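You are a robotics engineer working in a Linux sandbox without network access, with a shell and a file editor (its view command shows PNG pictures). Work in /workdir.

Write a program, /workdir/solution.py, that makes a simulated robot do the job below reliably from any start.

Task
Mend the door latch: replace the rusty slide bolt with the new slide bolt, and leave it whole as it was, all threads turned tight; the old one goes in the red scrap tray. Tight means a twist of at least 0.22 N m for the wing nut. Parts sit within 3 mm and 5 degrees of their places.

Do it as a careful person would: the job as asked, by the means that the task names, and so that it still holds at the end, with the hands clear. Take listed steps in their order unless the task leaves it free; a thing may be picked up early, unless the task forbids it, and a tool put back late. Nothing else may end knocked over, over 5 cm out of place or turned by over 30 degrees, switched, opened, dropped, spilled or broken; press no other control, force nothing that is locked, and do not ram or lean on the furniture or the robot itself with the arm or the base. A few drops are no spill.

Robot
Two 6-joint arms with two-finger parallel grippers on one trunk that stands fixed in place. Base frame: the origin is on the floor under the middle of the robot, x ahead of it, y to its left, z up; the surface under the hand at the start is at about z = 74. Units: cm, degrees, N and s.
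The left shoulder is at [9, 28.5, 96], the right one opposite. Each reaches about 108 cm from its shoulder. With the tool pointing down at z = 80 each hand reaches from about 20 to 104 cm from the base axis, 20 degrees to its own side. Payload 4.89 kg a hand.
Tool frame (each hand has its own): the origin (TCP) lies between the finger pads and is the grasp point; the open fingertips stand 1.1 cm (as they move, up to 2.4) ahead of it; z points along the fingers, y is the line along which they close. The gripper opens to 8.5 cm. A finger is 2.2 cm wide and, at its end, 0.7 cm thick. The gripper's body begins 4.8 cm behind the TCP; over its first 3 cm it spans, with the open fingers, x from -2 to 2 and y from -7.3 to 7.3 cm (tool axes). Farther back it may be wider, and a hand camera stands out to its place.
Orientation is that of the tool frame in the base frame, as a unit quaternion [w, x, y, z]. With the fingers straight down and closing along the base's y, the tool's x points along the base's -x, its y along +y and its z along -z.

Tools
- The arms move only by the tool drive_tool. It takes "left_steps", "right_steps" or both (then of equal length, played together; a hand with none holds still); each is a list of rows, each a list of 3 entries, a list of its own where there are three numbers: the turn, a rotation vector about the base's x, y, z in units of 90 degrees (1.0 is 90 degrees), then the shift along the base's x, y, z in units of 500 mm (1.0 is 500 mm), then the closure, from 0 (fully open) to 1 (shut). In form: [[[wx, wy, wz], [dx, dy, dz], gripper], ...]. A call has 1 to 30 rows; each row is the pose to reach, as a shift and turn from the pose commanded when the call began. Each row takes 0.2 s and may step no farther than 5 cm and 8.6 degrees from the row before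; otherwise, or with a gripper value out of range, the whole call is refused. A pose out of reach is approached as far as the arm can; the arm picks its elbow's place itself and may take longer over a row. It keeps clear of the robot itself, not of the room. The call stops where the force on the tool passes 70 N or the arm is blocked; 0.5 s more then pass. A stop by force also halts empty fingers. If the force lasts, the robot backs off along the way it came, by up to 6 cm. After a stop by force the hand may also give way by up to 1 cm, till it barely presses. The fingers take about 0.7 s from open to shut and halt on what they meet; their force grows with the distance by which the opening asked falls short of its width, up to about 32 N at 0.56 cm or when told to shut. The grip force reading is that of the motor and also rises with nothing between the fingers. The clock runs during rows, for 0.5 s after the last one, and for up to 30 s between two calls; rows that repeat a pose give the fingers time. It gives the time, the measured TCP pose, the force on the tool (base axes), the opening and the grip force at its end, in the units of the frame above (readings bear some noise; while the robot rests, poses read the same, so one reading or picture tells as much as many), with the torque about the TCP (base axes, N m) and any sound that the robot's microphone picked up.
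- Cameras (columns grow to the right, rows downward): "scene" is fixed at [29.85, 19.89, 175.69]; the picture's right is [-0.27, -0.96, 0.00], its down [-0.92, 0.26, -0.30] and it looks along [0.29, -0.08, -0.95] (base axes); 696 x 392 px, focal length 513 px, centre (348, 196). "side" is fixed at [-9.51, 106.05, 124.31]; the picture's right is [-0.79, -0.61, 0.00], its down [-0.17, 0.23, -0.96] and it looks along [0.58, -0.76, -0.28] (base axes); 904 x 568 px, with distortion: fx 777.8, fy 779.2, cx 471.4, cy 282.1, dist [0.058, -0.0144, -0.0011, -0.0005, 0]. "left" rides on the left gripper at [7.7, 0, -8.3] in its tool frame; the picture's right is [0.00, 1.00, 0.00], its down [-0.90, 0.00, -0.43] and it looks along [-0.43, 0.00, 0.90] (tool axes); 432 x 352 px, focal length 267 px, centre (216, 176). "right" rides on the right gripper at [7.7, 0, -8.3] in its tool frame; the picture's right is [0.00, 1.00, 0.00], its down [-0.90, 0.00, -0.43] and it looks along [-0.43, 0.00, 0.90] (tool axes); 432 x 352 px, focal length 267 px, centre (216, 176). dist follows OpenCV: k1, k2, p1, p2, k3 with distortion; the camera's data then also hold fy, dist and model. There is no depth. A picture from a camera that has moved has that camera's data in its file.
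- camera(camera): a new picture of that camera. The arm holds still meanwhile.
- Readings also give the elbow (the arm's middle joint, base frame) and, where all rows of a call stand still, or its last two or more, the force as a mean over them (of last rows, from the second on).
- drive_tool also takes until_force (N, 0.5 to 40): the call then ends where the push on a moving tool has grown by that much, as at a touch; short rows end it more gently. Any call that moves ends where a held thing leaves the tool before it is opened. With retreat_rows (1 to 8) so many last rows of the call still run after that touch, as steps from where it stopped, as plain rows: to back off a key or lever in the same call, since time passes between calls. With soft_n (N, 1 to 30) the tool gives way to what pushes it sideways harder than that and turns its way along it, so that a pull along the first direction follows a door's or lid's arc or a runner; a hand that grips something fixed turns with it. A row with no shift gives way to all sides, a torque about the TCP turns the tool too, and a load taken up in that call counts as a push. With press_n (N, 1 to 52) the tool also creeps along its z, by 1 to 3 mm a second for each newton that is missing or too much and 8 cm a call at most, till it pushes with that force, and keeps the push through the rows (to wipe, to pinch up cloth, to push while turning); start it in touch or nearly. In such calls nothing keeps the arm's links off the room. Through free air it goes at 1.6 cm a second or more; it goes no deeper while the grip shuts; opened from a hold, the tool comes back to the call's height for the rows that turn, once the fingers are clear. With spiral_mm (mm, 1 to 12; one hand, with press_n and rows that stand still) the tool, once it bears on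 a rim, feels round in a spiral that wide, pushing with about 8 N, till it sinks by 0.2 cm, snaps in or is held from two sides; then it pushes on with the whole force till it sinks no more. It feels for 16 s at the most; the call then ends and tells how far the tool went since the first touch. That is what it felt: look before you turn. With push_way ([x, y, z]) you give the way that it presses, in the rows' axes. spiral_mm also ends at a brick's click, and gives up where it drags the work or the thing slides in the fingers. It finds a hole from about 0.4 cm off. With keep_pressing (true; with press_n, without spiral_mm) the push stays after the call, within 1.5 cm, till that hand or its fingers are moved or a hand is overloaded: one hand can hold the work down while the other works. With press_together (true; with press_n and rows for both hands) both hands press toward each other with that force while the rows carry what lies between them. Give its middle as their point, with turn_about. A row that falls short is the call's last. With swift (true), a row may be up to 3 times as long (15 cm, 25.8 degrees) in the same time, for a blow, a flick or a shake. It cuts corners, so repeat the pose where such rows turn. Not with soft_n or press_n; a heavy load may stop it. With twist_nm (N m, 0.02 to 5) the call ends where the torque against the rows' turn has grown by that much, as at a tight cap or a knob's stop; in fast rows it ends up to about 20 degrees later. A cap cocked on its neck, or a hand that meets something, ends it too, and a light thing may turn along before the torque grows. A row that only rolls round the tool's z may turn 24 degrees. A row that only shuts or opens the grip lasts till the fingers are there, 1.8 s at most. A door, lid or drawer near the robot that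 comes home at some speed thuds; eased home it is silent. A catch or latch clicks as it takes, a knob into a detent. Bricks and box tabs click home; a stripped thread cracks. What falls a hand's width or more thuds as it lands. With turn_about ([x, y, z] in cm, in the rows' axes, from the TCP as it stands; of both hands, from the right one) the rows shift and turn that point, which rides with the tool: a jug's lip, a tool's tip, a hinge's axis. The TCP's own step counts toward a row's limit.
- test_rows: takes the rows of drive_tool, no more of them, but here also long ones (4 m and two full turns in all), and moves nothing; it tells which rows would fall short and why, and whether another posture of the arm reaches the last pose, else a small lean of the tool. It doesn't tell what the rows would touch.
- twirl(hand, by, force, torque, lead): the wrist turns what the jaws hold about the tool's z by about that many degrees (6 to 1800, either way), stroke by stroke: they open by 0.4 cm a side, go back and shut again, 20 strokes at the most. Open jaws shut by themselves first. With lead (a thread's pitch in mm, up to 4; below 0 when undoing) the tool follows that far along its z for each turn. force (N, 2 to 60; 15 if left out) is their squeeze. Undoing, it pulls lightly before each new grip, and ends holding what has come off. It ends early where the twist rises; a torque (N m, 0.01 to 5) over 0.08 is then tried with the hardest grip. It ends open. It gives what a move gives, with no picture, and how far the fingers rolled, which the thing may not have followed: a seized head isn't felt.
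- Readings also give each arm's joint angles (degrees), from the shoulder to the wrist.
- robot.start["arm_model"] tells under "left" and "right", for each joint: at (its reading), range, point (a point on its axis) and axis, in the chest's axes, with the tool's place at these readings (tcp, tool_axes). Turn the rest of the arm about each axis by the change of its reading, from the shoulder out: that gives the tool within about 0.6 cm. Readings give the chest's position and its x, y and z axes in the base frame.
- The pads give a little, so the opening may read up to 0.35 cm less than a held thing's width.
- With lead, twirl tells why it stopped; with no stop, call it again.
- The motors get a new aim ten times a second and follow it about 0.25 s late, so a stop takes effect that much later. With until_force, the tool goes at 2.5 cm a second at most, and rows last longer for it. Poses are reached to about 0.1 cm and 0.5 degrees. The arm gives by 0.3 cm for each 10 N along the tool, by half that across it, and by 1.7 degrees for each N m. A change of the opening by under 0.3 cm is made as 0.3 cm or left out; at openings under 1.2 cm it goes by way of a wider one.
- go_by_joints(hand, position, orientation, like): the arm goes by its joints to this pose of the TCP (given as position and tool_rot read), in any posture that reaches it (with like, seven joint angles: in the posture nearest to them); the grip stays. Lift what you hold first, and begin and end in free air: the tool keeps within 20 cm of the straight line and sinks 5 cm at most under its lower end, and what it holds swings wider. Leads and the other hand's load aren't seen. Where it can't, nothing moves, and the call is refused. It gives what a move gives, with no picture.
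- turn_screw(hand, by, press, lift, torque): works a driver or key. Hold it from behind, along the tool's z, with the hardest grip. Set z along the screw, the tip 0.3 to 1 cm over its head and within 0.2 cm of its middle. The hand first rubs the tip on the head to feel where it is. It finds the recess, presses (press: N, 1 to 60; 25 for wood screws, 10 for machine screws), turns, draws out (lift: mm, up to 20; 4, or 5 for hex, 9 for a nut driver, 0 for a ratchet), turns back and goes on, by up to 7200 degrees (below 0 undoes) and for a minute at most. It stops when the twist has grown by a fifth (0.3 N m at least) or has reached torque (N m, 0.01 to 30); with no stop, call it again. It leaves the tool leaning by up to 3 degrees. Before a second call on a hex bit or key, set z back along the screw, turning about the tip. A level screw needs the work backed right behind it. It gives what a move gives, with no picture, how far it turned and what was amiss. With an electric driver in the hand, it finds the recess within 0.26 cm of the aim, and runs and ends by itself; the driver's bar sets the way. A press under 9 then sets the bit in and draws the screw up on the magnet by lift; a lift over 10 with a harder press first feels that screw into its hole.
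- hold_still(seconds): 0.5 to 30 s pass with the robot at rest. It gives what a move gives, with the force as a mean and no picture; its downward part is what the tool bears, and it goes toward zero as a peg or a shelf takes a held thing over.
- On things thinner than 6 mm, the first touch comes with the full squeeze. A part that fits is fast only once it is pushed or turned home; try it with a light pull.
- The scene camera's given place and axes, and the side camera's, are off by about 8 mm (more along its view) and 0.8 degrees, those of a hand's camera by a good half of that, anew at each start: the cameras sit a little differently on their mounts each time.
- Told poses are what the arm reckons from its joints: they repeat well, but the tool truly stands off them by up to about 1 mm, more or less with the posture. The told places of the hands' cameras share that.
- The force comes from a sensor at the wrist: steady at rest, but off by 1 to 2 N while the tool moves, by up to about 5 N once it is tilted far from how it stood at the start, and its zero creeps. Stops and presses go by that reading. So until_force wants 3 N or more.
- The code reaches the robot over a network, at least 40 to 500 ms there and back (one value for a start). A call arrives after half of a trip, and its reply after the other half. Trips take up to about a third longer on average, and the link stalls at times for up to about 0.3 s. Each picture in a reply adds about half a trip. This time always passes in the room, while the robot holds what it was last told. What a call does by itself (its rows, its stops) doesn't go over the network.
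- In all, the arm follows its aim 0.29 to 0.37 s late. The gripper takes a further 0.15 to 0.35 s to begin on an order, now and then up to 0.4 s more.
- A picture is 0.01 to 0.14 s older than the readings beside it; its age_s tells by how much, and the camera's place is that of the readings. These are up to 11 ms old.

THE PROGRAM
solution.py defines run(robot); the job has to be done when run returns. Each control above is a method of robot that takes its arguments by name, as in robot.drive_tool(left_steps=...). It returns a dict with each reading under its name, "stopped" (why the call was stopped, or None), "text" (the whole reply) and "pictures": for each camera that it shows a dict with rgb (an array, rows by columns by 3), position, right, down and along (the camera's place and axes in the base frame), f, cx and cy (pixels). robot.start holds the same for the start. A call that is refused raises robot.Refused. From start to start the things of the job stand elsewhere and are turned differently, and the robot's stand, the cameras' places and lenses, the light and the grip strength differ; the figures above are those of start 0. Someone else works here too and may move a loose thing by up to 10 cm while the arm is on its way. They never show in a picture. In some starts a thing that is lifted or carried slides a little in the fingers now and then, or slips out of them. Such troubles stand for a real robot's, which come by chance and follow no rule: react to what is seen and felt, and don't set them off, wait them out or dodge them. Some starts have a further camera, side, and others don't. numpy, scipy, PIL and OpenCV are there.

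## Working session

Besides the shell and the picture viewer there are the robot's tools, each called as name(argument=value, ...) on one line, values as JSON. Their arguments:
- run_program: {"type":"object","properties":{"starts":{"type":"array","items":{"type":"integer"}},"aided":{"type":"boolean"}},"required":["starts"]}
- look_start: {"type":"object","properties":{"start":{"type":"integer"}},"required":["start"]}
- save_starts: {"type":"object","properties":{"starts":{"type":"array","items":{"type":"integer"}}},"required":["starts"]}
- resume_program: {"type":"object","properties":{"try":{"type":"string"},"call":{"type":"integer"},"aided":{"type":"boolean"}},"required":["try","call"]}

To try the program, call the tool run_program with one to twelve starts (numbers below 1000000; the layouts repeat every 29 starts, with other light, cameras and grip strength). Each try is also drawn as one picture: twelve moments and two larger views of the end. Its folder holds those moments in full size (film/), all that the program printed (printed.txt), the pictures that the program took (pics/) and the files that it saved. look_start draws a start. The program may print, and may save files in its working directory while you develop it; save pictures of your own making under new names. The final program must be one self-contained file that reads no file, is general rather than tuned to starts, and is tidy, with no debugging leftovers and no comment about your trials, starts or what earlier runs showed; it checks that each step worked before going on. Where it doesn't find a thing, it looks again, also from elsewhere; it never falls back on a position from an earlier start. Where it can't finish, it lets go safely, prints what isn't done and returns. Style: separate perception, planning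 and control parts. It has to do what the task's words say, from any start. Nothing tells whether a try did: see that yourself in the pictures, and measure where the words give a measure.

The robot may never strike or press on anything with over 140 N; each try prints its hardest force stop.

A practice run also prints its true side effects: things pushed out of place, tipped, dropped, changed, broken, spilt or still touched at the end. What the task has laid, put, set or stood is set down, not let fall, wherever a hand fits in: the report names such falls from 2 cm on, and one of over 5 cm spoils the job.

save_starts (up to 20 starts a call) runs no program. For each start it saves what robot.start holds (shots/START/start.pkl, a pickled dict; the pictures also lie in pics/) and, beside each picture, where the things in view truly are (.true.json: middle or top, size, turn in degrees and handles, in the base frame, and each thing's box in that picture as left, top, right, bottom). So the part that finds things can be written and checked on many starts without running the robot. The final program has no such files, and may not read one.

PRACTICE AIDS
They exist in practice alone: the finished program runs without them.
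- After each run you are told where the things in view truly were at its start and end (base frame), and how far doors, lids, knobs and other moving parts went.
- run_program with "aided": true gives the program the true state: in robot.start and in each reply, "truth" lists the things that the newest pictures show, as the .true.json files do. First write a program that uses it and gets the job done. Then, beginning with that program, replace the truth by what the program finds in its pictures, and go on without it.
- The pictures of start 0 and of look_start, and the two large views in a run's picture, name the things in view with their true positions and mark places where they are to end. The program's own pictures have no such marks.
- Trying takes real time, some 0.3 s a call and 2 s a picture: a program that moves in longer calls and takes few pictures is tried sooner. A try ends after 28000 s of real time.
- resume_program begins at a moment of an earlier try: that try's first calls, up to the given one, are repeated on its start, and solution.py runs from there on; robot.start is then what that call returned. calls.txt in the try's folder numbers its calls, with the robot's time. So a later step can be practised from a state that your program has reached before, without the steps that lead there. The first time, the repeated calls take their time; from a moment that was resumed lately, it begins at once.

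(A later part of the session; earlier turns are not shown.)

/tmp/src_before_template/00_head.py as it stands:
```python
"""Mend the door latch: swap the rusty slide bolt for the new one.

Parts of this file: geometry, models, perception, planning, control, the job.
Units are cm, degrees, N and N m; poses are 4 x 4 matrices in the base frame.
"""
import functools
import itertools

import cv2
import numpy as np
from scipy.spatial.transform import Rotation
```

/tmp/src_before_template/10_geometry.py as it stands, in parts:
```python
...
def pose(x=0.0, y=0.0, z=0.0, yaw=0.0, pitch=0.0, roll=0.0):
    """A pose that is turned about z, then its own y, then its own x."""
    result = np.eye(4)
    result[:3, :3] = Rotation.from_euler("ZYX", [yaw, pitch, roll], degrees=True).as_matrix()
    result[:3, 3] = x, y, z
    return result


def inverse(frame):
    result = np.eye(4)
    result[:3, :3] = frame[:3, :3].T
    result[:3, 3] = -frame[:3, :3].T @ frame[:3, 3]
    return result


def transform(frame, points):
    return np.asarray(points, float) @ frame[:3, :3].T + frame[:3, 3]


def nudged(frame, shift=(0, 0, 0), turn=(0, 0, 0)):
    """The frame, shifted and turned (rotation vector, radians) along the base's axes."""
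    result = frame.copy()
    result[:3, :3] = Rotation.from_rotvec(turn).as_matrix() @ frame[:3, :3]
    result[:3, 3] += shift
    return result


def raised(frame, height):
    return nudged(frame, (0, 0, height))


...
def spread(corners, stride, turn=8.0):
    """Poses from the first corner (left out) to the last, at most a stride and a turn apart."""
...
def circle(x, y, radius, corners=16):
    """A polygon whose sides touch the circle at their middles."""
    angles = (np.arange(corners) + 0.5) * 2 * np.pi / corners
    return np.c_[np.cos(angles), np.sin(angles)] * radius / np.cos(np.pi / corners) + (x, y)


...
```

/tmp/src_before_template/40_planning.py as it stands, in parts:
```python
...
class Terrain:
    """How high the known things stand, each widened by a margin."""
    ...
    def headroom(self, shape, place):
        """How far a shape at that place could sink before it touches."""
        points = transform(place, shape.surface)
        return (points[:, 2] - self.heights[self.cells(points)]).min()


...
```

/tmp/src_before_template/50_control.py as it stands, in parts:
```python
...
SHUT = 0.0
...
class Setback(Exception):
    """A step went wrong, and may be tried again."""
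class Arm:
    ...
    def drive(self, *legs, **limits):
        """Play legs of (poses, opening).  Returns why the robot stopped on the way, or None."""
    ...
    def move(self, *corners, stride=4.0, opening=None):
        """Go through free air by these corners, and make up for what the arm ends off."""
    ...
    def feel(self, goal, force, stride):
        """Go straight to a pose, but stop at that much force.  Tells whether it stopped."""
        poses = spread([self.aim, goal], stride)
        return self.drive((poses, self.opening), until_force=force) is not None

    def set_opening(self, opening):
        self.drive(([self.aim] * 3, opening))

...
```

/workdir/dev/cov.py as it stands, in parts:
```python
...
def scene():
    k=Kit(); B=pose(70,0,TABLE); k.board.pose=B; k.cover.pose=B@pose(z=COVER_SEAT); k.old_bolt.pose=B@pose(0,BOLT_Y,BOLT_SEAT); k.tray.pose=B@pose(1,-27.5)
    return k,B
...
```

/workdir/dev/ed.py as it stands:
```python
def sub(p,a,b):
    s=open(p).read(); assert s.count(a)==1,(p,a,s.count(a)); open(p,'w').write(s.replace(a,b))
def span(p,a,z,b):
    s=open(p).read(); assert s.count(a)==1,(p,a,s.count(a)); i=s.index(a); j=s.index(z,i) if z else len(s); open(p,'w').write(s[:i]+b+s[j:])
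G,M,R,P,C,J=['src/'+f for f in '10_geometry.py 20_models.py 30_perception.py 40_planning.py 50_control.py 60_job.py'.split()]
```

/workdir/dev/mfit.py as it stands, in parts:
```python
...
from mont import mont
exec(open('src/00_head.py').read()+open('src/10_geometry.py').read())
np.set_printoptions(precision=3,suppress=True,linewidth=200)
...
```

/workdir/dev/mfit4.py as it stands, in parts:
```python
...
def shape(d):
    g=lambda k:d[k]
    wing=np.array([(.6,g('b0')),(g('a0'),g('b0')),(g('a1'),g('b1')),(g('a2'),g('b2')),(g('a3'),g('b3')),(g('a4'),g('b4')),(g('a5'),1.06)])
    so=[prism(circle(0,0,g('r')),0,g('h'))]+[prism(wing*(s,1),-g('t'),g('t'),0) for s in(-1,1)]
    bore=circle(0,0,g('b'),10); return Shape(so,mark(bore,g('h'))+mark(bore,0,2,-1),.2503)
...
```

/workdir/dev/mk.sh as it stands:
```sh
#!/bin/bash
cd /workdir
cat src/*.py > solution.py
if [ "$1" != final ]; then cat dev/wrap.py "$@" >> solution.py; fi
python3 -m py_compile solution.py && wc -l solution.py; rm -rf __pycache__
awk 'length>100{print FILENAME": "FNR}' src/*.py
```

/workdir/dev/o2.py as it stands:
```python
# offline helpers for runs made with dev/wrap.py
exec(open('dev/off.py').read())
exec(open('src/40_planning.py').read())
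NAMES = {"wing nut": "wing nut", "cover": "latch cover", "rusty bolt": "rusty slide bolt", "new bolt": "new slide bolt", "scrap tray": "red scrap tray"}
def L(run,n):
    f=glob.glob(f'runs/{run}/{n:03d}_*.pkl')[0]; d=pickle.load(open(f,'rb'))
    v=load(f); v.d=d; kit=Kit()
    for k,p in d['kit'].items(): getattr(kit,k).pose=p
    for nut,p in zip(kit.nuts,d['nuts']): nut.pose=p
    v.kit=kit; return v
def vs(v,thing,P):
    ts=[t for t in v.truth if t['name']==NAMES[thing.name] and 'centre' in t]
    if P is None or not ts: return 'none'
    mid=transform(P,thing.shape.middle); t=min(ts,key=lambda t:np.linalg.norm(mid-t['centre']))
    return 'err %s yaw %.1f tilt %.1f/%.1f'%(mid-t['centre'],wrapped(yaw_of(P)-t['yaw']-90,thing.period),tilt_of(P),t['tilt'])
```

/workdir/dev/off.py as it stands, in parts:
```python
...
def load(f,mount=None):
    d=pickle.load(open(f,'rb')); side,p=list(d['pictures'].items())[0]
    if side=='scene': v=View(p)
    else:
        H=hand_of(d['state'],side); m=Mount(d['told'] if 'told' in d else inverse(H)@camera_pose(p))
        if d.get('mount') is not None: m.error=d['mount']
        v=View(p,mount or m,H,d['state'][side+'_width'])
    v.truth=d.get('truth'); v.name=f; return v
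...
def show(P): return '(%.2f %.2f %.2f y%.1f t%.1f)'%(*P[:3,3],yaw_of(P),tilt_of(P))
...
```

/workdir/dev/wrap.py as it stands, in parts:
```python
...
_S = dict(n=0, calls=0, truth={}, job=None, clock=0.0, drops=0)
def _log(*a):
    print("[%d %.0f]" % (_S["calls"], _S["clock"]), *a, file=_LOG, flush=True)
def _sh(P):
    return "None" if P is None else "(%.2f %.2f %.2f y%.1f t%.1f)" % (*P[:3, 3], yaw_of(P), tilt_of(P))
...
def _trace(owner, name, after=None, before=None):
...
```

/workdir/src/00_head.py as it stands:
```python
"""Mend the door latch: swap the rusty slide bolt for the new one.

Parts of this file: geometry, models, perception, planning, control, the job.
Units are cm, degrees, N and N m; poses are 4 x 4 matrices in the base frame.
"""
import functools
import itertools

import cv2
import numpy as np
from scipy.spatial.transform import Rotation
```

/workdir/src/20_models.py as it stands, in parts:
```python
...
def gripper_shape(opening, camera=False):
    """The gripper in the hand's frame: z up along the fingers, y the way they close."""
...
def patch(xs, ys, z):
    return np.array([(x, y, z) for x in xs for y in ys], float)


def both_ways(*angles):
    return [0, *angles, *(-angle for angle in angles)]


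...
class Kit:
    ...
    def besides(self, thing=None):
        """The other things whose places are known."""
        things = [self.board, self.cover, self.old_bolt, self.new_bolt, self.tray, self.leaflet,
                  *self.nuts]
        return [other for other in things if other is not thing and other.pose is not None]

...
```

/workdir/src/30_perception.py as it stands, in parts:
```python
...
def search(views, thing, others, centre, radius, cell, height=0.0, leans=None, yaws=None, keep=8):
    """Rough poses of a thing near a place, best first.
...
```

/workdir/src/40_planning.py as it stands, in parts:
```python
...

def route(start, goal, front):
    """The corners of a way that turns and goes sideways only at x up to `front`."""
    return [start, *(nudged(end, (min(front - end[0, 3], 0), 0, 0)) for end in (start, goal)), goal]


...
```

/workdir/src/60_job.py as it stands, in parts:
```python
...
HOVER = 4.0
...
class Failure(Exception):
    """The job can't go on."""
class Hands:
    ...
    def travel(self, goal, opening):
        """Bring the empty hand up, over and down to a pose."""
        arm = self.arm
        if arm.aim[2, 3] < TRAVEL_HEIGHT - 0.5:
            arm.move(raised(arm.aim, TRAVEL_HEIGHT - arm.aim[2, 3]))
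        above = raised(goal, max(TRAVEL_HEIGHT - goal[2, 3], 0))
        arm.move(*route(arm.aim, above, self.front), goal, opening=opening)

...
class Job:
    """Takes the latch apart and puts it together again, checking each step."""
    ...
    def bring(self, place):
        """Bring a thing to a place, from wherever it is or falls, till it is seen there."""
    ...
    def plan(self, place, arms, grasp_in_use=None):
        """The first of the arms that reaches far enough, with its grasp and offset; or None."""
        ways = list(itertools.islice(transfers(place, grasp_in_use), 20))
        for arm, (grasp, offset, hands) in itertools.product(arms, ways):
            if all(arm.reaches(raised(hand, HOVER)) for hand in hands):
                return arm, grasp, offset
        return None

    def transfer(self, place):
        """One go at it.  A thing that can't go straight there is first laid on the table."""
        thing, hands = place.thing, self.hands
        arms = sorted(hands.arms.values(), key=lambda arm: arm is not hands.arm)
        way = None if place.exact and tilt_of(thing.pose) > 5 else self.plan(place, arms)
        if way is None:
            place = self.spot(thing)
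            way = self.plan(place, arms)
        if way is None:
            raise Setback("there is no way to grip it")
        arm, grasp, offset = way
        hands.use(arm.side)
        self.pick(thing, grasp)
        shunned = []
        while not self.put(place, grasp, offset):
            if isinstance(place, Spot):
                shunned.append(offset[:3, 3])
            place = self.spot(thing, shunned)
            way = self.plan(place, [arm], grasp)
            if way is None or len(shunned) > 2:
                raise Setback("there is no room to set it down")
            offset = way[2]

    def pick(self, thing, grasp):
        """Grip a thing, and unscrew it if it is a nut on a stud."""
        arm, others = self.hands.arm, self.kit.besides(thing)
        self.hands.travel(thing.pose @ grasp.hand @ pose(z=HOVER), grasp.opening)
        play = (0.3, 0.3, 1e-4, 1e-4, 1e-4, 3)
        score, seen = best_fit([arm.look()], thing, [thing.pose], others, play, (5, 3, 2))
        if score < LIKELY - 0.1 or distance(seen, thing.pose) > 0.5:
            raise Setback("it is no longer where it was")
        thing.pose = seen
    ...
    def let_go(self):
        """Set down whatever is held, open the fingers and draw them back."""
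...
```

```bash
cd /workdir; python3 - <<'E'
exec(open('dev/ed.py').read())
sub(P,'''def route(start''','''def dragging_hands(kit, thing):
    """From and to where the shut fingertips can draw a hemmed-in thing into the open."""
    others, points = kit.besides(thing), transform(thing.pose, thing.shape.points)
    taken = np.vstack([transform(other.pose, other.shape.surface) for other in others])
    walls = KDTree(taken[taken[:, 2] > points[:, 2].min() + 0.6, :2])
    shift = max(circle(0, 0, 3, 24), key=lambda shift: sum(
        walls.query(points[:, :2] + share * shift)[0].min() for share in (0.2, 0.4, 0.7, 1)))

    terrain, top, fingers = Terrain(others, 0.2), Terrain([thing], 0), gripper_shape(0, True)
    spots = patch(np.arange(-2, 2.1, 0.5), np.arange(-2, 2.1, 0.5), 0)
    for spot, yaw in itertools.product(sorted(spots, key=np.linalg.norm), both_ways(45, 90)):
        hand = pose(*(thing.middle + spot), yaw)
        hand = raised(hand, -top.headroom(fingers, hand))
        if all(terrain.headroom(fingers, nudged(hand, (*(share * shift), 0))) > 0.2
               for share in (0, 0.5, 1)):
            return hand, nudged(hand, (*shift, 0))
    return None


def route(start''')
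sub('src/00_head.py','from scipy.spatial.transform','from scipy.spatial import KDTree\nfrom scipy.spatial.transform')
sub(J,'''        if way is None:
            raise Setback("there is no way to grip it")
        arm, grasp, offset = way
''','''        if way is None:
            self.drag_clear(thing)
            return
        arm, grasp, offset = way
''')
sub(J,'''    def pick(self, thing, grasp):''','''    def drag_clear(self, thing):
        """Draw a thing that can't be gripped where it lies a little way into the open."""
        arm, hands = self.hands.arm, dragging_hands(self.kit, thing)
        if hands is None:
            raise Setback("there is no way to grip it")
        start, goal = hands
        self.hands.travel(raised(start, HOVER), SHUT)
        if arm.feel(raised(start, -0.5), 3, 0.2):
            goal[2, 3] = arm.aim[2, 3]
            arm.drive((spread([arm.aim, goal], 0.3), SHUT), press_n=5)
        arm.move(raised(arm.hand, HOVER))

    def pick(self, thing, grasp):''')
E
cat > dev/tumble.py <<'E'


# ---- practice only: tumble a nut near the latch again and again, to exercise the recovery ----
def _tumble(self):
    kit, hands, nut = self.kit, self.hands, self.kit.nuts[0]
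    rng = np.random.default_rng(int(abs(hands.robot.start["left_position"][0]) * 1000) + _SEED)
    self.bring(self.spot(nut))
    while _S["clock"] < _UNTIL:
        place = self.spot(nut); way = self.plan(place, [hands.arm])
        try:
            self.pick(nut, way[1]); arm = hands.arm
            s = rng.random() ** 0.8; a = np.array([rng.choice([-4.4, 3.0]), 0]); p = a + (np.array([-11, -10]) - a) * s + rng.normal(0, 1.5, 2)
            hand = pose(*transform(kit.board.pose, (*p, 14)), rng.uniform(-100, 100), rng.choice([-1, 1]) * rng.uniform(25, 45))
            terrain = Terrain(kit.besides(nut), 1.0)
            low = raised(hand, max(1.8 - terrain.headroom(nut.shape, hand @ self.held), 0.5 - terrain.headroom(gripper_shape(4.5, True), hand)))
            hands.travel(low, SHUT); nut.pose = arm.hand @ self.held; self.held = None
            arm.set_opening(4.5); arm.move(raised(arm.aim, 5))
            _log("INJECT", _sh(inverse(kit.board.pose) @ nut.pose))
        except Setback as e:
            _log("harness setback", e); self.let_go()
        t = _S["clock"]
        self.bring(self.spot(nut))
        _log("RECOVERED in %.0f s" % (_S["clock"] - t))
    raise Failure("harness done")
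Job.steps = lambda self: [("survey", self.finder.survey), ("tumble", lambda: _tumble(self))]
_trace(Job, "drag_clear", lambda r, s, th: "DRAG")
_SEED, _UNTIL = 0, 900
E
dev/mk.sh dev/tumble.py
cat > /tmp/t8.py <<'E'
exec(open('dev/o2.py').read())
exec(open('dev/cov.py').read().split("def one")[0].split('\n',2)[2])
R=pickle.load(open('/tmp/cov.pkl','rb'))
n=0
for kind,p,z,w,P in R:
    if w is None:
        k,B=scene(); th=k.nuts[0]; th.pose=P; t=time.time(); h=dragging_hands(k,th)
        print(kind,p.round(1),None if h is None else (show(inverse(B)@h[0]),(h[1]-h[0])[:2,3]),'%.2f'%(time.time()-t)); n+=1
        if n>25: break
E
python3 /tmp/t8.py
```

```text
1801 solution.py
down [-11.2 -10. ] ('(-11.98 -9.62 4.34 y0.0 t0.0)', array([-3.  , -0.39])) 0.08
down [-11.1 -10.8] ('(-11.54 -11.62 4.34 y0.0 t0.0)', array([-3.  ,  0.39])) 0.07
down [-11.9  -7. ] ('(-11.56 -7.85 4.34 y0.0 t0.0)', array([-3.  , -0.39])) 0.07
side [-5.5 -7.5] ('(-4.78 -8.25 6.35 y45.0 t0.0)', array([-2.8 , -1.16])) 0.05
side [-10.2 -11.9] ('(-10.95 -11.18 4.05 y0.0 t0.0)', array([-3.  ,  0.39])) 0.07
side [ 2.6 -2.3] ('(2.85 -1.25 7.77 y0.0 t0.0)', array([ 2.4 , -1.84])) 0.04
side [ -9.8 -11.9] ('(-10.56 -11.16 4.05 y0.0 t0.0)', array([-3.  ,  0.39])) 0.06
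down [-10.3 -10.1] ('(-11.11 -9.66 4.34 y0.0 t0.0)', array([-3.  ,  0.39])) 0.07
side [-3.2 -0.5] ('(-2.23 -0.93 7.77 y0.0 t0.0)', array([-1.84, -2.4 ])) 0.04
down [-5.4 -2.8] ('(-4.66 -2.23 8.06 y0.0 t0.0)', array([-2.4 , -1.84])) 0.04
down [ 3.1 -0.7] ('(2.22 -0.91 8.06 y0.0 t0.0)', array([ 1.84, -2.4 ])) 0.04
down [-10.  -14.6] ('(-10.52 -15.28 4.34 y0.0 t0.0)', array([-3.  ,  0.39])) 0.07
down [-3.  -0.7] ('(-2.80 -1.53 8.06 y0.0 t0.0)', array([-2.4 , -1.84])) 0.04
side [-3.9 -6.6] ('(-3.80 -7.67 6.35 y0.0 t0.0)', array([-3.  , -0.39])) 0.05
down [-5.4 -1.7] ('(-4.88 -0.99 8.06 y0.0 t0.0)', array([-1.84, -2.4 ])) 0.04
side [-11.9 -10.4] ('(-10.97 -10.90 4.05 y0.0 t0.0)', array([-3.  , -0.39])) 0.07
down [-12.4  -7.5] ('(-12.53 -8.43 4.34 y0.0 t0.0)', array([-3.  , -0.39])) 0.07
down [-11.9 -13.4] ('(-11.34 -14.10 4.34 y0.0 t0.0)', array([-3.  , -0.39])) 0.06
down [2.4 3.8] ('(2.80 2.96 8.06 y0.0 t0.0)', array([2.4 , 1.84])) 0.04
side [-10.7 -13.1] ('(-11.43 -13.87 4.05 y0.0 t0.0)', array([-3.  , -0.39])) 0.07
down [ -9.8 -11.2] ('(-10.50 -11.77 4.34 y0.0 t0.0)', array([-3.  ,  0.39])) 0.07
side [-6.  -8.4] ('(-5.05 -8.80 6.35 y45.0 t0.0)', array([-2.8 , -1.16])) 0.05
side [-12.5 -12.6] ('(-11.68 -13.35 4.05 y0.0 t0.0)', array([-3.  ,  0.39])) 0.06
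side [-11.9 -11. ] ('(-11.31 -10.14 4.05 y0.0 t0.0)', array([-3.  , -0.39])) 0.07
down [-10.5  -9.3] ('(-11.19 -8.71 4.34 y0.0 t0.0)', array([-3.  ,  0.39])) 0.07
down [-11.5 -12.9] ('(-11.28 -13.76 4.34 y0.0 t0.0)', array([-3.  ,  0.39])) 0.06
```

run_program(starts=[320,321,322,323,324,325,326,327,328,329,330,331], aided=true)

```text
start 320: the program ran to its end; ended at 917 s after 593 calls; force stops 0; side effects: none; picture: runs/017_start320/film.png
truly, at the start (base frame, cm): new slide bolt middle [73.1, 25.3, 76.0], turned -78.0 degrees; latch cover middle [74.5, -5.0, 78.7], turned -90.0 degrees; wing nut middle [70.1, -5.0, 78.8], turned -90.0 degrees; wing nut middle [78.9, -5.0, 78.8], turned -90.0 degrees; rusty slide bolt middle [74.5, -4.2, 78.6], turned -90.0 degrees; red scrap tray top [75.5, -32.5, 74.4], turned -90.0 degrees; red scrap tray middle [75.5, -32.5, 75.5], turned -90.0 degrees
truly, at the end (base frame, cm): new slide bolt middle [73.1, 25.3, 76.0], turned -78.0 degrees; latch cover middle [74.5, -5.0, 78.8], turned -90.0 degrees; wing nut middle [60.6, -18.9, 75.1], turned -90.0 degrees; wing nut middle [78.9, -5.0, 78.8], turned -90.0 degrees; rusty slide bolt middle [74.5, -4.2, 78.6], turned -90.0 degrees; red scrap tray top [75.5, -32.5, 74.4], turned -90.0 degrees
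Stopped: harness done.  Not done: tumble.
calls 593 clock 916.5 pics 125

start 321: the program ran to its end; ended at 910 s after 583 calls; force stops 0; side effects: none; picture: runs/017_start321/film.png
truly, at the start (base frame, cm): new slide bolt middle [43.0, 23.5, 76.0], turned 92.0 degrees; latch cover middle [69.5, 10.0, 78.7], turned -90.0 degrees; wing nut middle [65.1, 10.0, 78.8], turned -90.0 degrees; wing nut middle [73.9, 10.0, 78.8], turned -90.0 degrees; rusty slide bolt middle [69.5, 10.8, 78.6], turned -90.0 degrees; red scrap tray top [70.5, -17.5, 74.4], turned -90.0 degrees; red scrap tray middle [70.5, -17.5, 75.5], turned -90.0 degrees; leaflet middle [91.5, 14.9, 87.3], turned -86.0 degrees
truly, at the end (base frame, cm): new slide bolt middle [43.0, 23.5, 76.0], turned 92.0 degrees; latch cover middle [69.5, 10.0, 78.8], turned -90.0 degrees; wing nut middle [55.4, -3.9, 75.1], turned 91.0 degrees; wing nut middle [73.9, 10.0, 78.8], turned -90.0 degrees; rusty slide bolt middle [69.5, 10.8, 78.6], turned -90.0 degrees; red scrap tray top [70.5, -17.5, 74.4], turned -90.0 degrees
wing nut: the fingers missed it
wing nut: the fingers missed it
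wing nut: the fingers missed it
wing nut: the fingers missed it
wing nut: the fingers missed it
wing nut: the fingers missed it
Stopped: harness done.  Not done: tumble.
calls 583 clock 909.7 pics 126

start 322: the program ran to its end; ended at 942 s after 542 calls; force stops 0; side effects: none; picture: runs/017_start322/film.png
truly, at the start (base frame, cm): new slide bolt middle [63.7, 34.1, 76.0], turned -178.0 degrees; latch cover middle [74.5, -5.0, 78.7], turned -90.0 degrees; wing nut middle [70.1, -5.0, 78.8], turned -90.0 degrees; wing nut middle [78.9, -5.0, 78.8], turned -90.0 degrees; rusty slide bolt middle [74.5, -4.2, 78.6], turned -90.0 degrees; red scrap tray top [75.5, -32.5, 74.4], turned -90.0 degrees; red scrap tray middle [75.5, -32.5, 75.5], turned -90.0 degrees
truly, at the end (base frame, cm): new slide bolt middle [63.7, 34.1, 76.0], turned -178.0 degrees; latch cover middle [74.5, -5.0, 78.8], turned -90.0 degrees; wing nut middle [60.6, -20.0, 75.1], turned 119.0 degrees; wing nut middle [78.9, -5.0, 78.8], turned -90.0 degrees; rusty slide bolt middle [74.5, -4.2, 78.6], turned -90.0 degrees; red scrap tray top [75.5, -32.5, 74.4], turned -90.0 degrees
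wing nut: it slipped in the fingers
wing nut: it slipped in the fingers
wing nut: it slipped in the fingers
Stopped: harness done.  Not done: tumble.
calls 542 clock 941.8 pics 117

start 323: the program ran to its end; ended at 954 s after 625 calls; force stops 0; side effects: none; picture: runs/017_start323/film.png
truly, at the start (base frame, cm): new slide bolt middle [48.4, 9.7, 76.0], turned 111.0 degrees; latch cover middle [69.5, -5.0, 78.7], turned -90.0 degrees; wing nut middle [65.1, -5.0, 78.8], turned -90.0 degrees; wing nut middle [73.9, -5.0, 78.8], turned -90.0 degrees; rusty slide bolt middle [69.5, -4.2, 78.6], turned -90.0 degrees; red scrap tray top [70.5, -32.5, 74.4], turned -90.0 degrees; red scrap tray middle [70.5, -32.5, 75.5], turned -90.0 degrees
truly, at the end (base frame, cm): new slide bolt middle [48.4, 9.7, 76.0], turned 111.0 degrees; latch cover middle [69.5, -5.0, 78.8], turned -90.0 degrees; wing nut middle [55.6, -18.9, 75.1], turned 90.0 degrees; wing nut middle [73.9, -5.0, 78.8], turned -90.0 degrees; rusty slide bolt middle [69.5, -4.2, 78.6], turned -90.0 degrees; red scrap tray top [70.5, -32.5, 74.4], turned -90.0 degrees
wing nut: the fingers missed it
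wing nut: the fingers missed it
Stopped: harness done.  Not done: tumble.
calls 625 clock 953.7 pics 134

start 324: the program ran to its end; ended at 485 s after 346 calls; force stops 0; side effects: none; picture: runs/017_start324/film.png
truly, at the start (base frame, cm): new slide bolt middle [57.1, -6.9, 76.0], turned -45.0 degrees; latch cover middle [74.5, -10.0, 78.7], turned -90.0 degrees; wing nut middle [70.1, -10.0, 78.8], turned -90.0 degrees; wing nut middle [78.9, -10.0, 78.8], turned -90.0 degrees; rusty slide bolt middle [74.5, -9.2, 78.6], turned -90.0 degrees; red scrap tray top [75.5, -37.5, 74.4], turned -90.0 degrees; red scrap tray middle [75.5, -37.5, 75.5], turned -90.0 degrees
truly, at the end (base frame, cm): new slide bolt middle [57.1, -6.9, 76.0], turned -45.0 degrees; latch cover middle [74.5, -10.0, 78.8], turned -90.0 degrees; wing nut middle [64.4, -24.7, 74.8], turned -72.0 degrees; wing nut middle [78.9, -10.0, 78.8], turned -90.0 degrees; rusty slide bolt middle [74.5, -9.2, 78.6], turned -90.0 degrees; red scrap tray top [75.5, -37.5, 74.4], turned -90.0 degrees
wing nut: it is no longer where it was
wing nut: it is no longer where it was
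wing nut: it slipped in the fingers
wing nut: it slipped in the fingers
wing nut: it slipped in the fingers
Stopped: the wing nut did not get to its place.  Not done: tumble.
calls 346 clock 485.3 pics 65

start 325: the program ran to its end; ended at 942 s after 535 calls; force stops 0; side effects: none; picture: runs/017_start325/film.png
truly, at the start (base frame, cm): new slide bolt middle [72.6, 35.3, 76.0], turned 133.0 degrees; latch cover middle [69.5, 0.0, 78.7], turned -90.0 degrees; wing nut middle [65.1, 0.0, 78.8], turned -90.0 degrees; wing nut middle [73.9, 0.0, 78.8], turned -90.0 degrees; rusty slide bolt middle [69.5, 0.8, 78.6], turned -90.0 degrees; red scrap tray top [70.5, -27.5, 74.4], turned -90.0 degrees; red scrap tray middle [70.5, -27.5, 75.5], turned -90.0 degrees
truly, at the end (base frame, cm): new slide bolt middle [72.6, 35.3, 76.0], turned 133.0 degrees; latch cover middle [69.5, 0.0, 78.8], turned -90.0 degrees; wing nut middle [55.8, -14.0, 75.1], turned 84.0 degrees; wing nut middle [73.9, 0.0, 78.8], turned -90.0 degrees; rusty slide bolt middle [69.5, 0.8, 78.6], turned -90.0 degrees; red scrap tray top [70.5, -27.5, 74.4], turned -90.0 degrees
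wing nut: the fingers met something on their way down
wing nut: the fingers missed it
wing nut: it slipped in the fingers
wing nut: it slipped in the fingers
Stopped: harness done.  Not done: tumble.
calls 535 clock 941.5 pics 110

start 326: the program ran to its end; ended at 486 s after 288 calls; force stops 0; side effects: none; picture: runs/017_start326/film.png
truly, at the start (base frame, cm): new slide bolt middle [60.8, 23.2, 76.0], turned -167.0 degrees; latch cover middle [69.5, 5.0, 78.7], turned -90.0 degrees; wing nut middle [65.1, 5.0, 78.8], turned -90.0 degrees; wing nut middle [73.9, 5.0, 78.8], turned -90.0 degrees; rusty slide bolt middle [69.5, 5.8, 78.6], turned -90.0 degrees; red scrap tray top [70.5, -22.5, 74.4], turned -90.0 degrees; red scrap tray middle [70.5, -22.5, 75.5], turned -90.0 degrees; leaflet middle [97.6, 18.9, 87.3], turned -90.0 degrees
truly, at the end (base frame, cm): new slide bolt middle [60.8, 23.2, 76.0], turned -167.0 degrees; latch cover middle [69.5, 5.0, 78.8], turned -90.0 degrees; wing nut middle [52.7, -9.3, 74.7], turned 75.0 degrees; wing nut middle [73.9, 5.0, 78.8], turned -90.0 degrees; rusty slide bolt middle [69.5, 5.8, 78.6], turned -90.0 degrees; red scrap tray top [70.5, -22.5, 74.4], turned -90.0 degrees
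wing nut: the fingers missed it
wing nut: the fingers missed it
wing nut: the fingers missed it
wing nut: the fingers missed it
wing nut: the fingers missed it
wing nut: the fingers missed it
Stopped: the wing nut did not get to its place.  Not done: tumble.
calls 288 clock 485.8 pics 55

start 327: the program ran to its end; ended at 743 s after 415 calls; force stops 0; side effects: none; picture: runs/017_start327/film.png
truly, at the start (base frame, cm): new slide bolt middle [70.8, 34.4, 76.0], turned -8.0 degrees; latch cover middle [69.5, 5.0, 78.7], turned -90.0 degrees; wing nut middle [65.1, 5.0, 78.8], turned -90.0 degrees; wing nut middle [73.9, 5.0, 78.8], turned -90.0 degrees; rusty slide bolt middle [69.5, 5.8, 78.6], turned -90.0 degrees; red scrap tray top [70.5, -22.5, 74.4], turned -90.0 degrees; red scrap tray middle [70.5, -22.5, 75.5], turned -90.0 degrees
truly, at the end (base frame, cm): new slide bolt middle [70.8, 34.4, 76.0], turned -8.0 degrees; latch cover middle [69.5, 5.0, 78.8], turned -90.0 degrees; wing nut middle [64.2, -3.1, 77.1], turned -142.0 degrees; wing nut middle [73.9, 5.0, 78.8], turned -90.0 degrees; rusty slide bolt middle [69.5, 5.8, 78.6], turned -90.0 degrees; red scrap tray top [70.5, -22.5, 74.4], turned -90.0 degrees
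wing nut: the fingers missed it
Stopped: the wing nut was not found.  Not done: tumble.
calls 415 clock 742.5 pics 97

start 328: the program ran to its end; ended at 579 s after 388 calls; force stops 0; side effects: none; picture: runs/017_start328/film.png
truly, at the start (base frame, cm): new slide bolt middle [61.8, 21.7, 76.0], turned -106.0 degrees; latch cover middle [74.5, -5.0, 78.7], turned -90.0 degrees; wing nut middle [70.1, -5.0, 78.8], turned -90.0 degrees; wing nut middle [78.9, -5.0, 78.8], turned -90.0 degrees; rusty slide bolt middle [74.5, -4.2, 78.6], turned -90.0 degrees; red scrap tray top [75.5, -32.5, 74.4], turned -90.0 degrees; red scrap tray middle [75.5, -32.5, 75.5], turned -90.0 degrees
truly, at the end (base frame, cm): new slide bolt middle [61.8, 21.7, 76.0], turned -106.0 degrees; latch cover middle [74.5, -5.0, 78.8], turned -90.0 degrees; wing nut middle [76.5, -5.2, 78.4], turned 49.0 degrees; wing nut middle [78.9, -5.0, 78.8], turned -90.0 degrees; rusty slide bolt middle [74.5, -4.2, 78.6], turned -90.0 degrees; red scrap tray top [75.5, -32.5, 74.4], turned -90.0 degrees
wing nut: the fingers missed it
wing nut: the fingers missed it
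wing nut: the fingers missed it
wing nut: there is no way to grip it
wing nut: there is no way to grip it
wing nut: there is no way to grip it
wing nut: there is no way to grip it
wing nut: there is no way to grip it
wing nut: there is no way to grip it
wing nut: there is no way to grip it
Stopped: the wing nut did not get to its place.  Not done: tumble.
calls 388 clock 578.9 pics 83

start 329: the program ran to its end; ended at 1110 s after 702 calls; force stops 0; side effects: none; picture: runs/017_start329/film.png
truly, at the start (base frame, cm): new slide bolt middle [72.9, 17.5, 76.0], turned -8.0 degrees; latch cover middle [69.5, -5.0, 78.7], turned -90.0 degrees; wing nut middle [65.1, -5.0, 78.8], turned -90.0 degrees; wing nut middle [73.9, -5.0, 78.8], turned -90.0 degrees; rusty slide bolt middle [69.5, -4.2, 78.6], turned -90.0 degrees; red scrap tray top [70.5, -32.5, 74.4], turned -90.0 degrees; red scrap tray middle [70.5, -32.5, 75.5], turned -90.0 degrees
truly, at the end (base frame, cm): new slide bolt middle [72.9, 17.5, 76.0], turned -8.0 degrees; latch cover middle [69.5, -5.0, 78.8], turned -90.0 degrees; wing nut middle [64.7, -13.7, 77.1], turned -4.0 degrees; wing nut middle [73.9, -5.0, 78.8], turned -90.0 degrees; rusty slide bolt middle [69.5, -4.2, 78.6], turned -90.0 degrees; red scrap tray top [70.5, -32.5, 74.4], turned -90.0 degrees
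wing nut: it slipped in the fingers
wing nut: it slipped in the fingers
wing nut: it slipped in the fingers
wing nut: it slipped in the fingers
wing nut: it slipped in the fingers
wing nut: it slipped in the fingers
wing nut: it slipped in the fingers
wing nut: it slipped in the fingers
Stopped: the wing nut did not get to its place.  Not done: tumble.
calls 702 clock 1110.2 pics 142

start 330: the program ran to its end; ended at 872 s after 591 calls; force stops 0; side effects: none; picture: runs/017_start330/film.png
truly, at the start (base frame, cm): new slide bolt middle [67.6, 31.0, 76.0], turned 39.0 degrees; latch cover middle [79.5, 10.0, 78.7], turned -90.0 degrees; wing nut middle [75.1, 10.0, 78.8], turned -90.0 degrees; wing nut middle [83.9, 10.0, 78.8], turned -90.0 degrees; rusty slide bolt middle [79.5, 10.8, 78.6], turned -90.0 degrees; red scrap tray top [80.5, -17.5, 74.4], turned -90.0 degrees; red scrap tray middle [80.5, -17.5, 75.5], turned -90.0 degrees
truly, at the end (base frame, cm): new slide bolt middle [67.6, 31.0, 76.0], turned 39.0 degrees; latch cover middle [79.5, 10.0, 78.8], turned -90.0 degrees; wing nut middle [64.8, -5.8, 74.8], turned -18.0 degrees; wing nut middle [83.9, 10.0, 78.8], turned -90.0 degrees; rusty slide bolt middle [79.5, 10.8, 78.6], turned -90.0 degrees; red scrap tray top [80.5, -17.5, 74.4], turned -90.0 degrees
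wing nut: it slipped in the fingers
wing nut: the fingers missed it
wing nut: the fingers missed it
wing nut: the fingers missed it
wing nut: the fingers missed it
wing nut: the fingers missed it
wing nut: the fingers missed it
Stopped: the wing nut did not get to its place.  Not done: tumble.
calls 591 clock 871.9 pics 102

start 331: the program ran to its end; ended at 818 s after 584 calls; force stops 0; side effects: none; picture: runs/017_start331/film.png
truly, at the start (base frame, cm): new slide bolt middle [47.7, 21.7, 76.0], turned -151.0 degrees; latch cover middle [64.5, 0.0, 78.7], turned -90.0 degrees; wing nut middle [60.1, 0.0, 78.8], turned -90.0 degrees; wing nut middle [68.9, 0.0, 78.8], turned -90.0 degrees; rusty slide bolt middle [64.5, 0.8, 78.6], turned -90.0 degrees; red scrap tray top [65.5, -27.5, 74.4], turned -90.0 degrees; red scrap tray middle [65.5, -27.5, 75.5], turned -90.0 degrees; leaflet middle [90.2, -6.4, 87.3], turned -89.0 degrees
truly, at the end (base frame, cm): new slide bolt middle [47.7, 21.7, 76.0], turned -151.0 degrees; latch cover middle [64.5, 0.0, 78.8], turned -90.0 degrees; wing nut middle [67.3, 0.3, 78.4], turned -78.0 degrees; wing nut middle [68.9, 0.0, 78.8], turned -90.0 degrees; rusty slide bolt middle [64.5, 0.8, 78.6], turned -90.0 degrees; red scrap tray top [65.5, -27.5, 74.4], turned -90.0 degrees; red scrap tray middle [65.5, -27.5, 75.5], turned -90.0 degrees
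wing nut: it slipped in the fingers
wing nut: the fingers missed it
wing nut: there is no way to grip it
wing nut: there is no way to grip it
wing nut: there is no way to grip it
wing nut: there is no way to grip it
wing nut: there is no way to grip it
wing nut: there is no way to grip it
Stopped: the wing nut did not get to its place.  Not done: tumble.
calls 584 clock 818.3 pics 125
```

```bash
cd /workdir; cat > dev/tb.py <<'E'
import sys,glob,re
tot=0
for d in sorted(glob.glob(f'runs/{sys.argv[1]}_start*')):
    if len(sys.argv)>2 and d.split('start')[1] not in sys.argv[2:]: continue
    print('==',d); on=False; line=''
    for l in open(d+'/log.txt'):
        l=re.sub(r' cpu.*','',l.strip())
        if 'INJECT' in l: on=True; print(line); line=' * '+l[:l.index(']')+1]; continue
        if not on: continue
        m=re.search(r'\] locate wing nut \((\S+) (\S+) (\S+) y(\S+) t(\S+)\) err \[(.*)\]',l)
        if m:
            e=max(abs(float(x)) for x in m[6].split())
            line+=' @(%.0f,%.0f,%.1f t%.0f%s)'%(float(m[1]),float(m[2]),float(m[3])-74,float(m[5]),' E%.1f'%e if e>.25 else '')
        m=re.search(r'plan Spot wing nut -> \(.(\w+)., .\((.*?)\)., (?:np.float64\()?([\d.]+)\)?, .\((.*?)\)',l)
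        if m: line+=' g%s/%s'%(m[3],m[4].split()[-1][:-2])
        if 'DRAG' in l: line+=' DRAG'
        m=re.search(r"(pick|put|drag_clear) raised Setback\('(.*)'\)",l)
        if m: line+=' !'+m[1]+':'+{'the fingers missed it':'MISS','it slipped in the fingers':'SLIP','there is no way to grip it':'NOWAY','it is no longer where it was':'GONE','the fingers met something on their way down':'MET'}.get(m[2],m[2])
        if 'RECOVERED' in l: line+=' OK '+l.split()[-2]; on=False
    print(line)
E
python3 dev/tb.py 017
```

```text
== runs/017_start320

 * [141 254] @(73,-14,2.8 t49) g4.0/t0 @(61,-19,0.0 t0) OK 54
 * [190 329] @(56,-8,1.3 t122) g4.1/t40 @(61,-19,0.0 t0) OK 51
 * [240 401] @(70,-13,2.3 t2) g0.3/t0 @(60,-19,0.0 t0) OK 52
 * [290 472] @(62,-12,0.0 t0) OK 16
 * [317 510] @(67,-5,2.8 t1) g4.1/t0 @(61,-19,0.0 t0) OK 48
 * [368 583] @(65,-18,0.0 t0) g4.1/t0 @(61,-19,0.0 t0) OK 50
 * [418 656] @(67,-13,2.8 t0) g1.67/t0 @(61,-19,0.0 t0) OK 53
 * [468 732] @(67,-11,2.6 t0) g0.3/t0 @(61,-19,0.0 t0) OK 45
 * [511 798] @(65,-15,0.0 t0) g4.1/t0 @(61,-19,0.0 t0) OK 48
 * [561 869] @(67,-13,2.6 t0) g0.3/t0 @(61,-19,0.0 t0) OK 44
== runs/017_start321

 * [195 358] @(59,5,0.3 t19) g1.67/t0 @(55,-4,0.0 t0) OK 45
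 * [245 423] @(55,3,0.8 t90) g3.9/t21 !pick:MISS @(57,-1,0.8 t91) g1.9/t55 !pick:MISS @(57,-1,0.9 t90) g1.9/t55 !pick:MISS @(57,-1,0.9 t91) g4.1/t9 !pick:MISS @(58,-1,0.8 t89) g1.9/t54 !pick:MISS @(58,-2,0.9 t90) g1.9/t54 !pick:MISS @(57,-2,1.0 t92) g1.9/t55 @(55,-4,0.0 t0) OK 216
 * [420 658] @(57,6,0.0 t0) OK 14
 * [447 694] @(62,7,3.6 t91) g4.1/t0 @(56,-4,0.0 t0) OK 42
 * [492 760] @(69,9,4.4 t59) DRAG @(69,9,4.4 t54) DRAG @(69,9,4.5 t59) DRAG @(69,9,4.5 t59) DRAG @(69,9,3.7 t0) g4.1/t0 @(55,-4,0.0 t0) OK 145
== runs/017_start322

 * [122 262] @(64,-8,0.4 t26) g1.67/t0 @(61,-19,0.0 t0) OK 60
 * [172 345] @(61,-15,0.0 t0) OK 9
 * [192 376] @(70,-12,2.3 t2) g0.3/t0 @(61,-19,0.0 t0) OK 60
 * [242 460] @(60,-10,0.0 t0) OK 9
 * [262 493] @(61,-11,0.0 t0) OK 17
 * [289 533] @(67,-6,2.8 t0) g4.1/t0 @(61,-19,0.0 t0) OK 58
 * [339 618] @(69,-9,3.7 t0) g4.1/t0 @(61,-19,0.0 t0) OK 53
 * [388 693] @(63,-12,0.0 t0) OK 16
 * [415 731] @(79,-14,3.6 t115) DRAG @(79,-14,3.7 t116) g4.1/t95 !put:SLIP @(80,-16,3.2 t90) g4.0/t56 @(61,-20,0.9 t93) g4.0/t11 !put:SLIP @(61,-20,0.9 t92) g3.9/t10 !put:SLIP @(61,-20,0.0 t0) OK 207
== runs/017_start323

 * [138 245] @(62,-7,3.0 t1) g4.1/t0 @(56,-19,0.0 t0) OK 40
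 * [181 308] @(58,-14,0.0 t0) OK 14
 * [208 343] @(67,-9,3.7 t0) g4.1/t0 @(56,-19,0.0 t0) OK 50
 * [257 415] @(68,-4,3.7 t0) g0.3/t0 @(56,-19,0.0 t0) OK 56
 * [306 491] @(69,-13,3.4 t0) g4.1/t0 @(56,-19,0.0 t0) OK 49
 * [355 560] @(67,-7,3.9 t1) g0.3/t0 @(56,-19,0.0 t0) OK 54
 * [404 637] @(57,-9,0.0 t0) OK 18
 * [431 675] @(62,-9,2.9 t0) g4.1/t0 @(56,-19,0.0 t0) OK 39
 * [474 737] @(52,-9,0.9 t90) g3.9/t0 !pick:MISS @(54,-11,1.0 t90) g3.9/t0 !pick:MISS @(57,-7,0.8 t88) g4.0/t38 @(56,-19,0.0 t0) OK 143
 * [586 899] @(58,-10,0.0 t0) g0.3/t0 @(56,-19,0.0 t0) OK 51
== runs/017_start324

 * [135 235] @(66,-10,4.2 t163) g4.1/t69 !pick:GONE @(66,-10,4.2 t164) g4.1/t69 !pick:GONE @(66,-10,4.1 t163) g4.1/t69 @(59,-24,1.4 t121) g4.1/t39 !put:SLIP @(54,-25,1.0 t99) g3.8/t51 !put:SLIP @(62,-25,1.4 t124) g4.1/t74 @(62,-24,1.3 t124) g4.1/t43 !put:SLIP @(66,-24,1.1 t103)
== runs/017_start325

 * [244 449] @(56,-7,0.0 t0) OK 9
 * [264 481] @(58,-1,0.0 t0) OK 17
 * [290 523] @(62,-3,4.2 t144) g4.1/t55 @(56,-14,0.0 t0) OK 62
 * [341 609] @(58,-1,1.3 t123) DRAG @(58,-0,1.3 t122) DRAG @(58,-0,1.2 t121) DRAG @(57,-1,0.8 t88) g4.1/t7 !put:SLIP @(59,-15,1.3 t118) DRAG @(59,-15,1.2 t112) DRAG @(58,-16,0.0 t0) g4.1/t0 @(55,-14,0.0 t0) OK 247
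 * [494 878] @(56,-13,1.4 t122) g4.1/t40 @(56,-14,0.0 t0) OK 58
== runs/017_start326

 * [136 250] @(64,-3,3.1 t89) g1.9/t53 !pick:MISS @(64,-3,3.2 t92) g1.9/t55 !pick:MISS @(64,-3,3.1 t89) g1.9/t54 !pick:MISS @(64,-4,3.2 t90) g1.9/t54 !pick:MISS @(64,-4,3.3 t97) g1.9/t55 !pick:MISS @(64,-4,3.2 t87) g1.9/t55 !pick:MISS @(64,-4,3.4 t94) g1.9/t57 @(54,-10,1.3 t123)
== runs/017_start327

 * [126 254] @(66,-3,3.7 t120) DRAG @(65,-3,3.7 t121) DRAG @(65,-3,3.7 t118) DRAG @(65,-3,3.0 t83) DRAG @(64,-3,3.1 t87) g4.0/t37 !pick:MISS @(64,-4,3.0 t89) DRAG @(64,-2,3.4 t95) DRAG
== runs/017_start328

 * [137 242] @(67,-13,2.9 t1) g1.67/t0 @(61,-19,0.0 t0) OK 43
 * [180 303] @(67,-12,2.8 t1) g4.1/t0 @(61,-19,0.0 t0) OK 37
 * [223 361] @(58,-16,0.9 t90) g3.9/t0 !pick:MISS @(58,-17,0.8 t90) g3.9/t0 !pick:MISS @(55,-20,0.8 t88) g3.9/t0 !pick:MISS @(57,-18,0.0 t0) OK 117
 * [324 496] @(77,-6,5.0 t122) !drag_clear:NOWAY @(77,-6,5.1 t124) !drag_clear:NOWAY @(77,-6,5.0 t123) !drag_clear:NOWAY @(77,-6,5.1 t122) !drag_clear:NOWAY @(77,-6,5.1 t124) !drag_clear:NOWAY @(77,-6,5.1 t125) !drag_clear:NOWAY @(77,-6,5.1 t122) !drag_clear:NOWAY @(77,-6,5.1 t122)
== runs/017_start329

 * [137 253] @(62,-7,3.2 t16) g1.67/t0 @(56,-19,0.0 t0) OK 45
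 * [180 321] @(57,-13,0.0 t0) OK 16
 * [207 357] @(55,-6,0.9 t92) g3.9/t10 !put:SLIP @(55,-6,0.0 t0) OK 51
 * [261 432] @(49,-8,0.9 t95) g4.0/t13 !put:SLIP @(56,-19,0.0 t0) OK 75
 * [327 527] @(83,1,0.8 t90) g3.9/t9 !put:SLIP @(83,1,0.0 t0) g1.67/t0 !put:SLIP @(55,-20,0.0 t0) OK 104
 * [411 652] @(56,-16,1.0 t92) g3.9/t11 !put:SLIP @(58,-18,0.9 t93) g3.9/t12 !put:SLIP @(58,-18,0.0 t0) OK 79
 * [484 750] @(57,-5,0.9 t97) g4.0/t15 !put:SLIP @(56,-5,0.0 t0) OK 53
 * [538 823] @(60,-10,0.5 t34) g1.67/t0 !put:SLIP @(56,-19,0.0 t0) OK 48
 * [585 890] @(66,-13,3.2 t81) DRAG @(65,-14,3.2 t93) DRAG @(65,-15,3.1 t89) DRAG @(65,-15,3.1 t89) DRAG @(65,-15,3.2 t93) DRAG @(65,-15,3.1 t89) DRAG @(65,-15,3.1 t88) DRAG @(65,-15,3.2 t90)
== runs/017_start330

 * [161 282] @(66,4,0.9 t92) g3.9/t10 !pick:MISS @(68,3,0.8 t95) g3.9/t14 !pick:MISS @(69,5,0.0 t0) g0.3/t0 @(66,-4,0.0 t0) OK 114
 * [261 414] @(74,2,3.8 t122) DRAG @(73,2,3.2 t88) g4.1/t37 !pick:MISS @(73,2,3.2 t91) g4.1/t55 !pick:MISS @(73,2,3.2 t91) g1.9/t54 @(66,-5,0.8 t90) g3.9/t22 !pick:MISS @(63,-4,0.8 t90) g3.9/t0 !pick:MISS @(62,-1,0.0 t0) OK 204
 * [425 637] @(84,7,5.0 t122) DRAG @(84,7,5.0 t122) DRAG @(84,6,5.1 t123) DRAG @(84,7,5.0 t123) DRAG @(84,6,5.0 t123) DRAG @(84,6,5.0 t123) DRAG @(85,6,5.2 t142) g4.1/t50 @(65,-5,0.9 t96)
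== runs/017_start331

 * [150 236] @(61,-3,3.7 t0) g1.7/t0 @(51,-14,0.0 t0) OK 45
 * [199 300] @(50,-8,2.2 t179) g1.7/t86 !put:SLIP @(52,-4,0.8 t88) g4.0/t19 @(50,-14,0.0 t0) OK 88
 * [276 406] @(49,0,1.4 t121) g4.1/t40 @(51,-14,0.0 t0) OK 54
 * [328 480] @(50,-10,0.0 t0) OK 14
 * [355 513] @(59,-3,3.7 t0) g1.67/t0 @(51,-14,0.0 t0) OK 48
 * [404 584] @(61,-3,3.7 t0) g0.3/t0 @(51,-14,0.0 t0) OK 46
 * [453 648] @(53,-11,1.4 t123) g4.1/t41 @(51,-14,0.0 t0) OK 49
 * [503 718] @(62,-0,4.6 t93) g3.9/t11 !pick:MISS @(66,0,5.0 t122) !drag_clear:NOWAY @(66,0,5.0 t122) !drag_clear:NOWAY @(66,0,5.0 t122) !drag_clear:NOWAY @(66,0,5.1 t123) !drag_clear:NOWAY @(66,0,5.1 t123) !drag_clear:NOWAY @(66,0,5.1 t122) !drag_clear:NOWAY @(66,0,5.1 t123)
```

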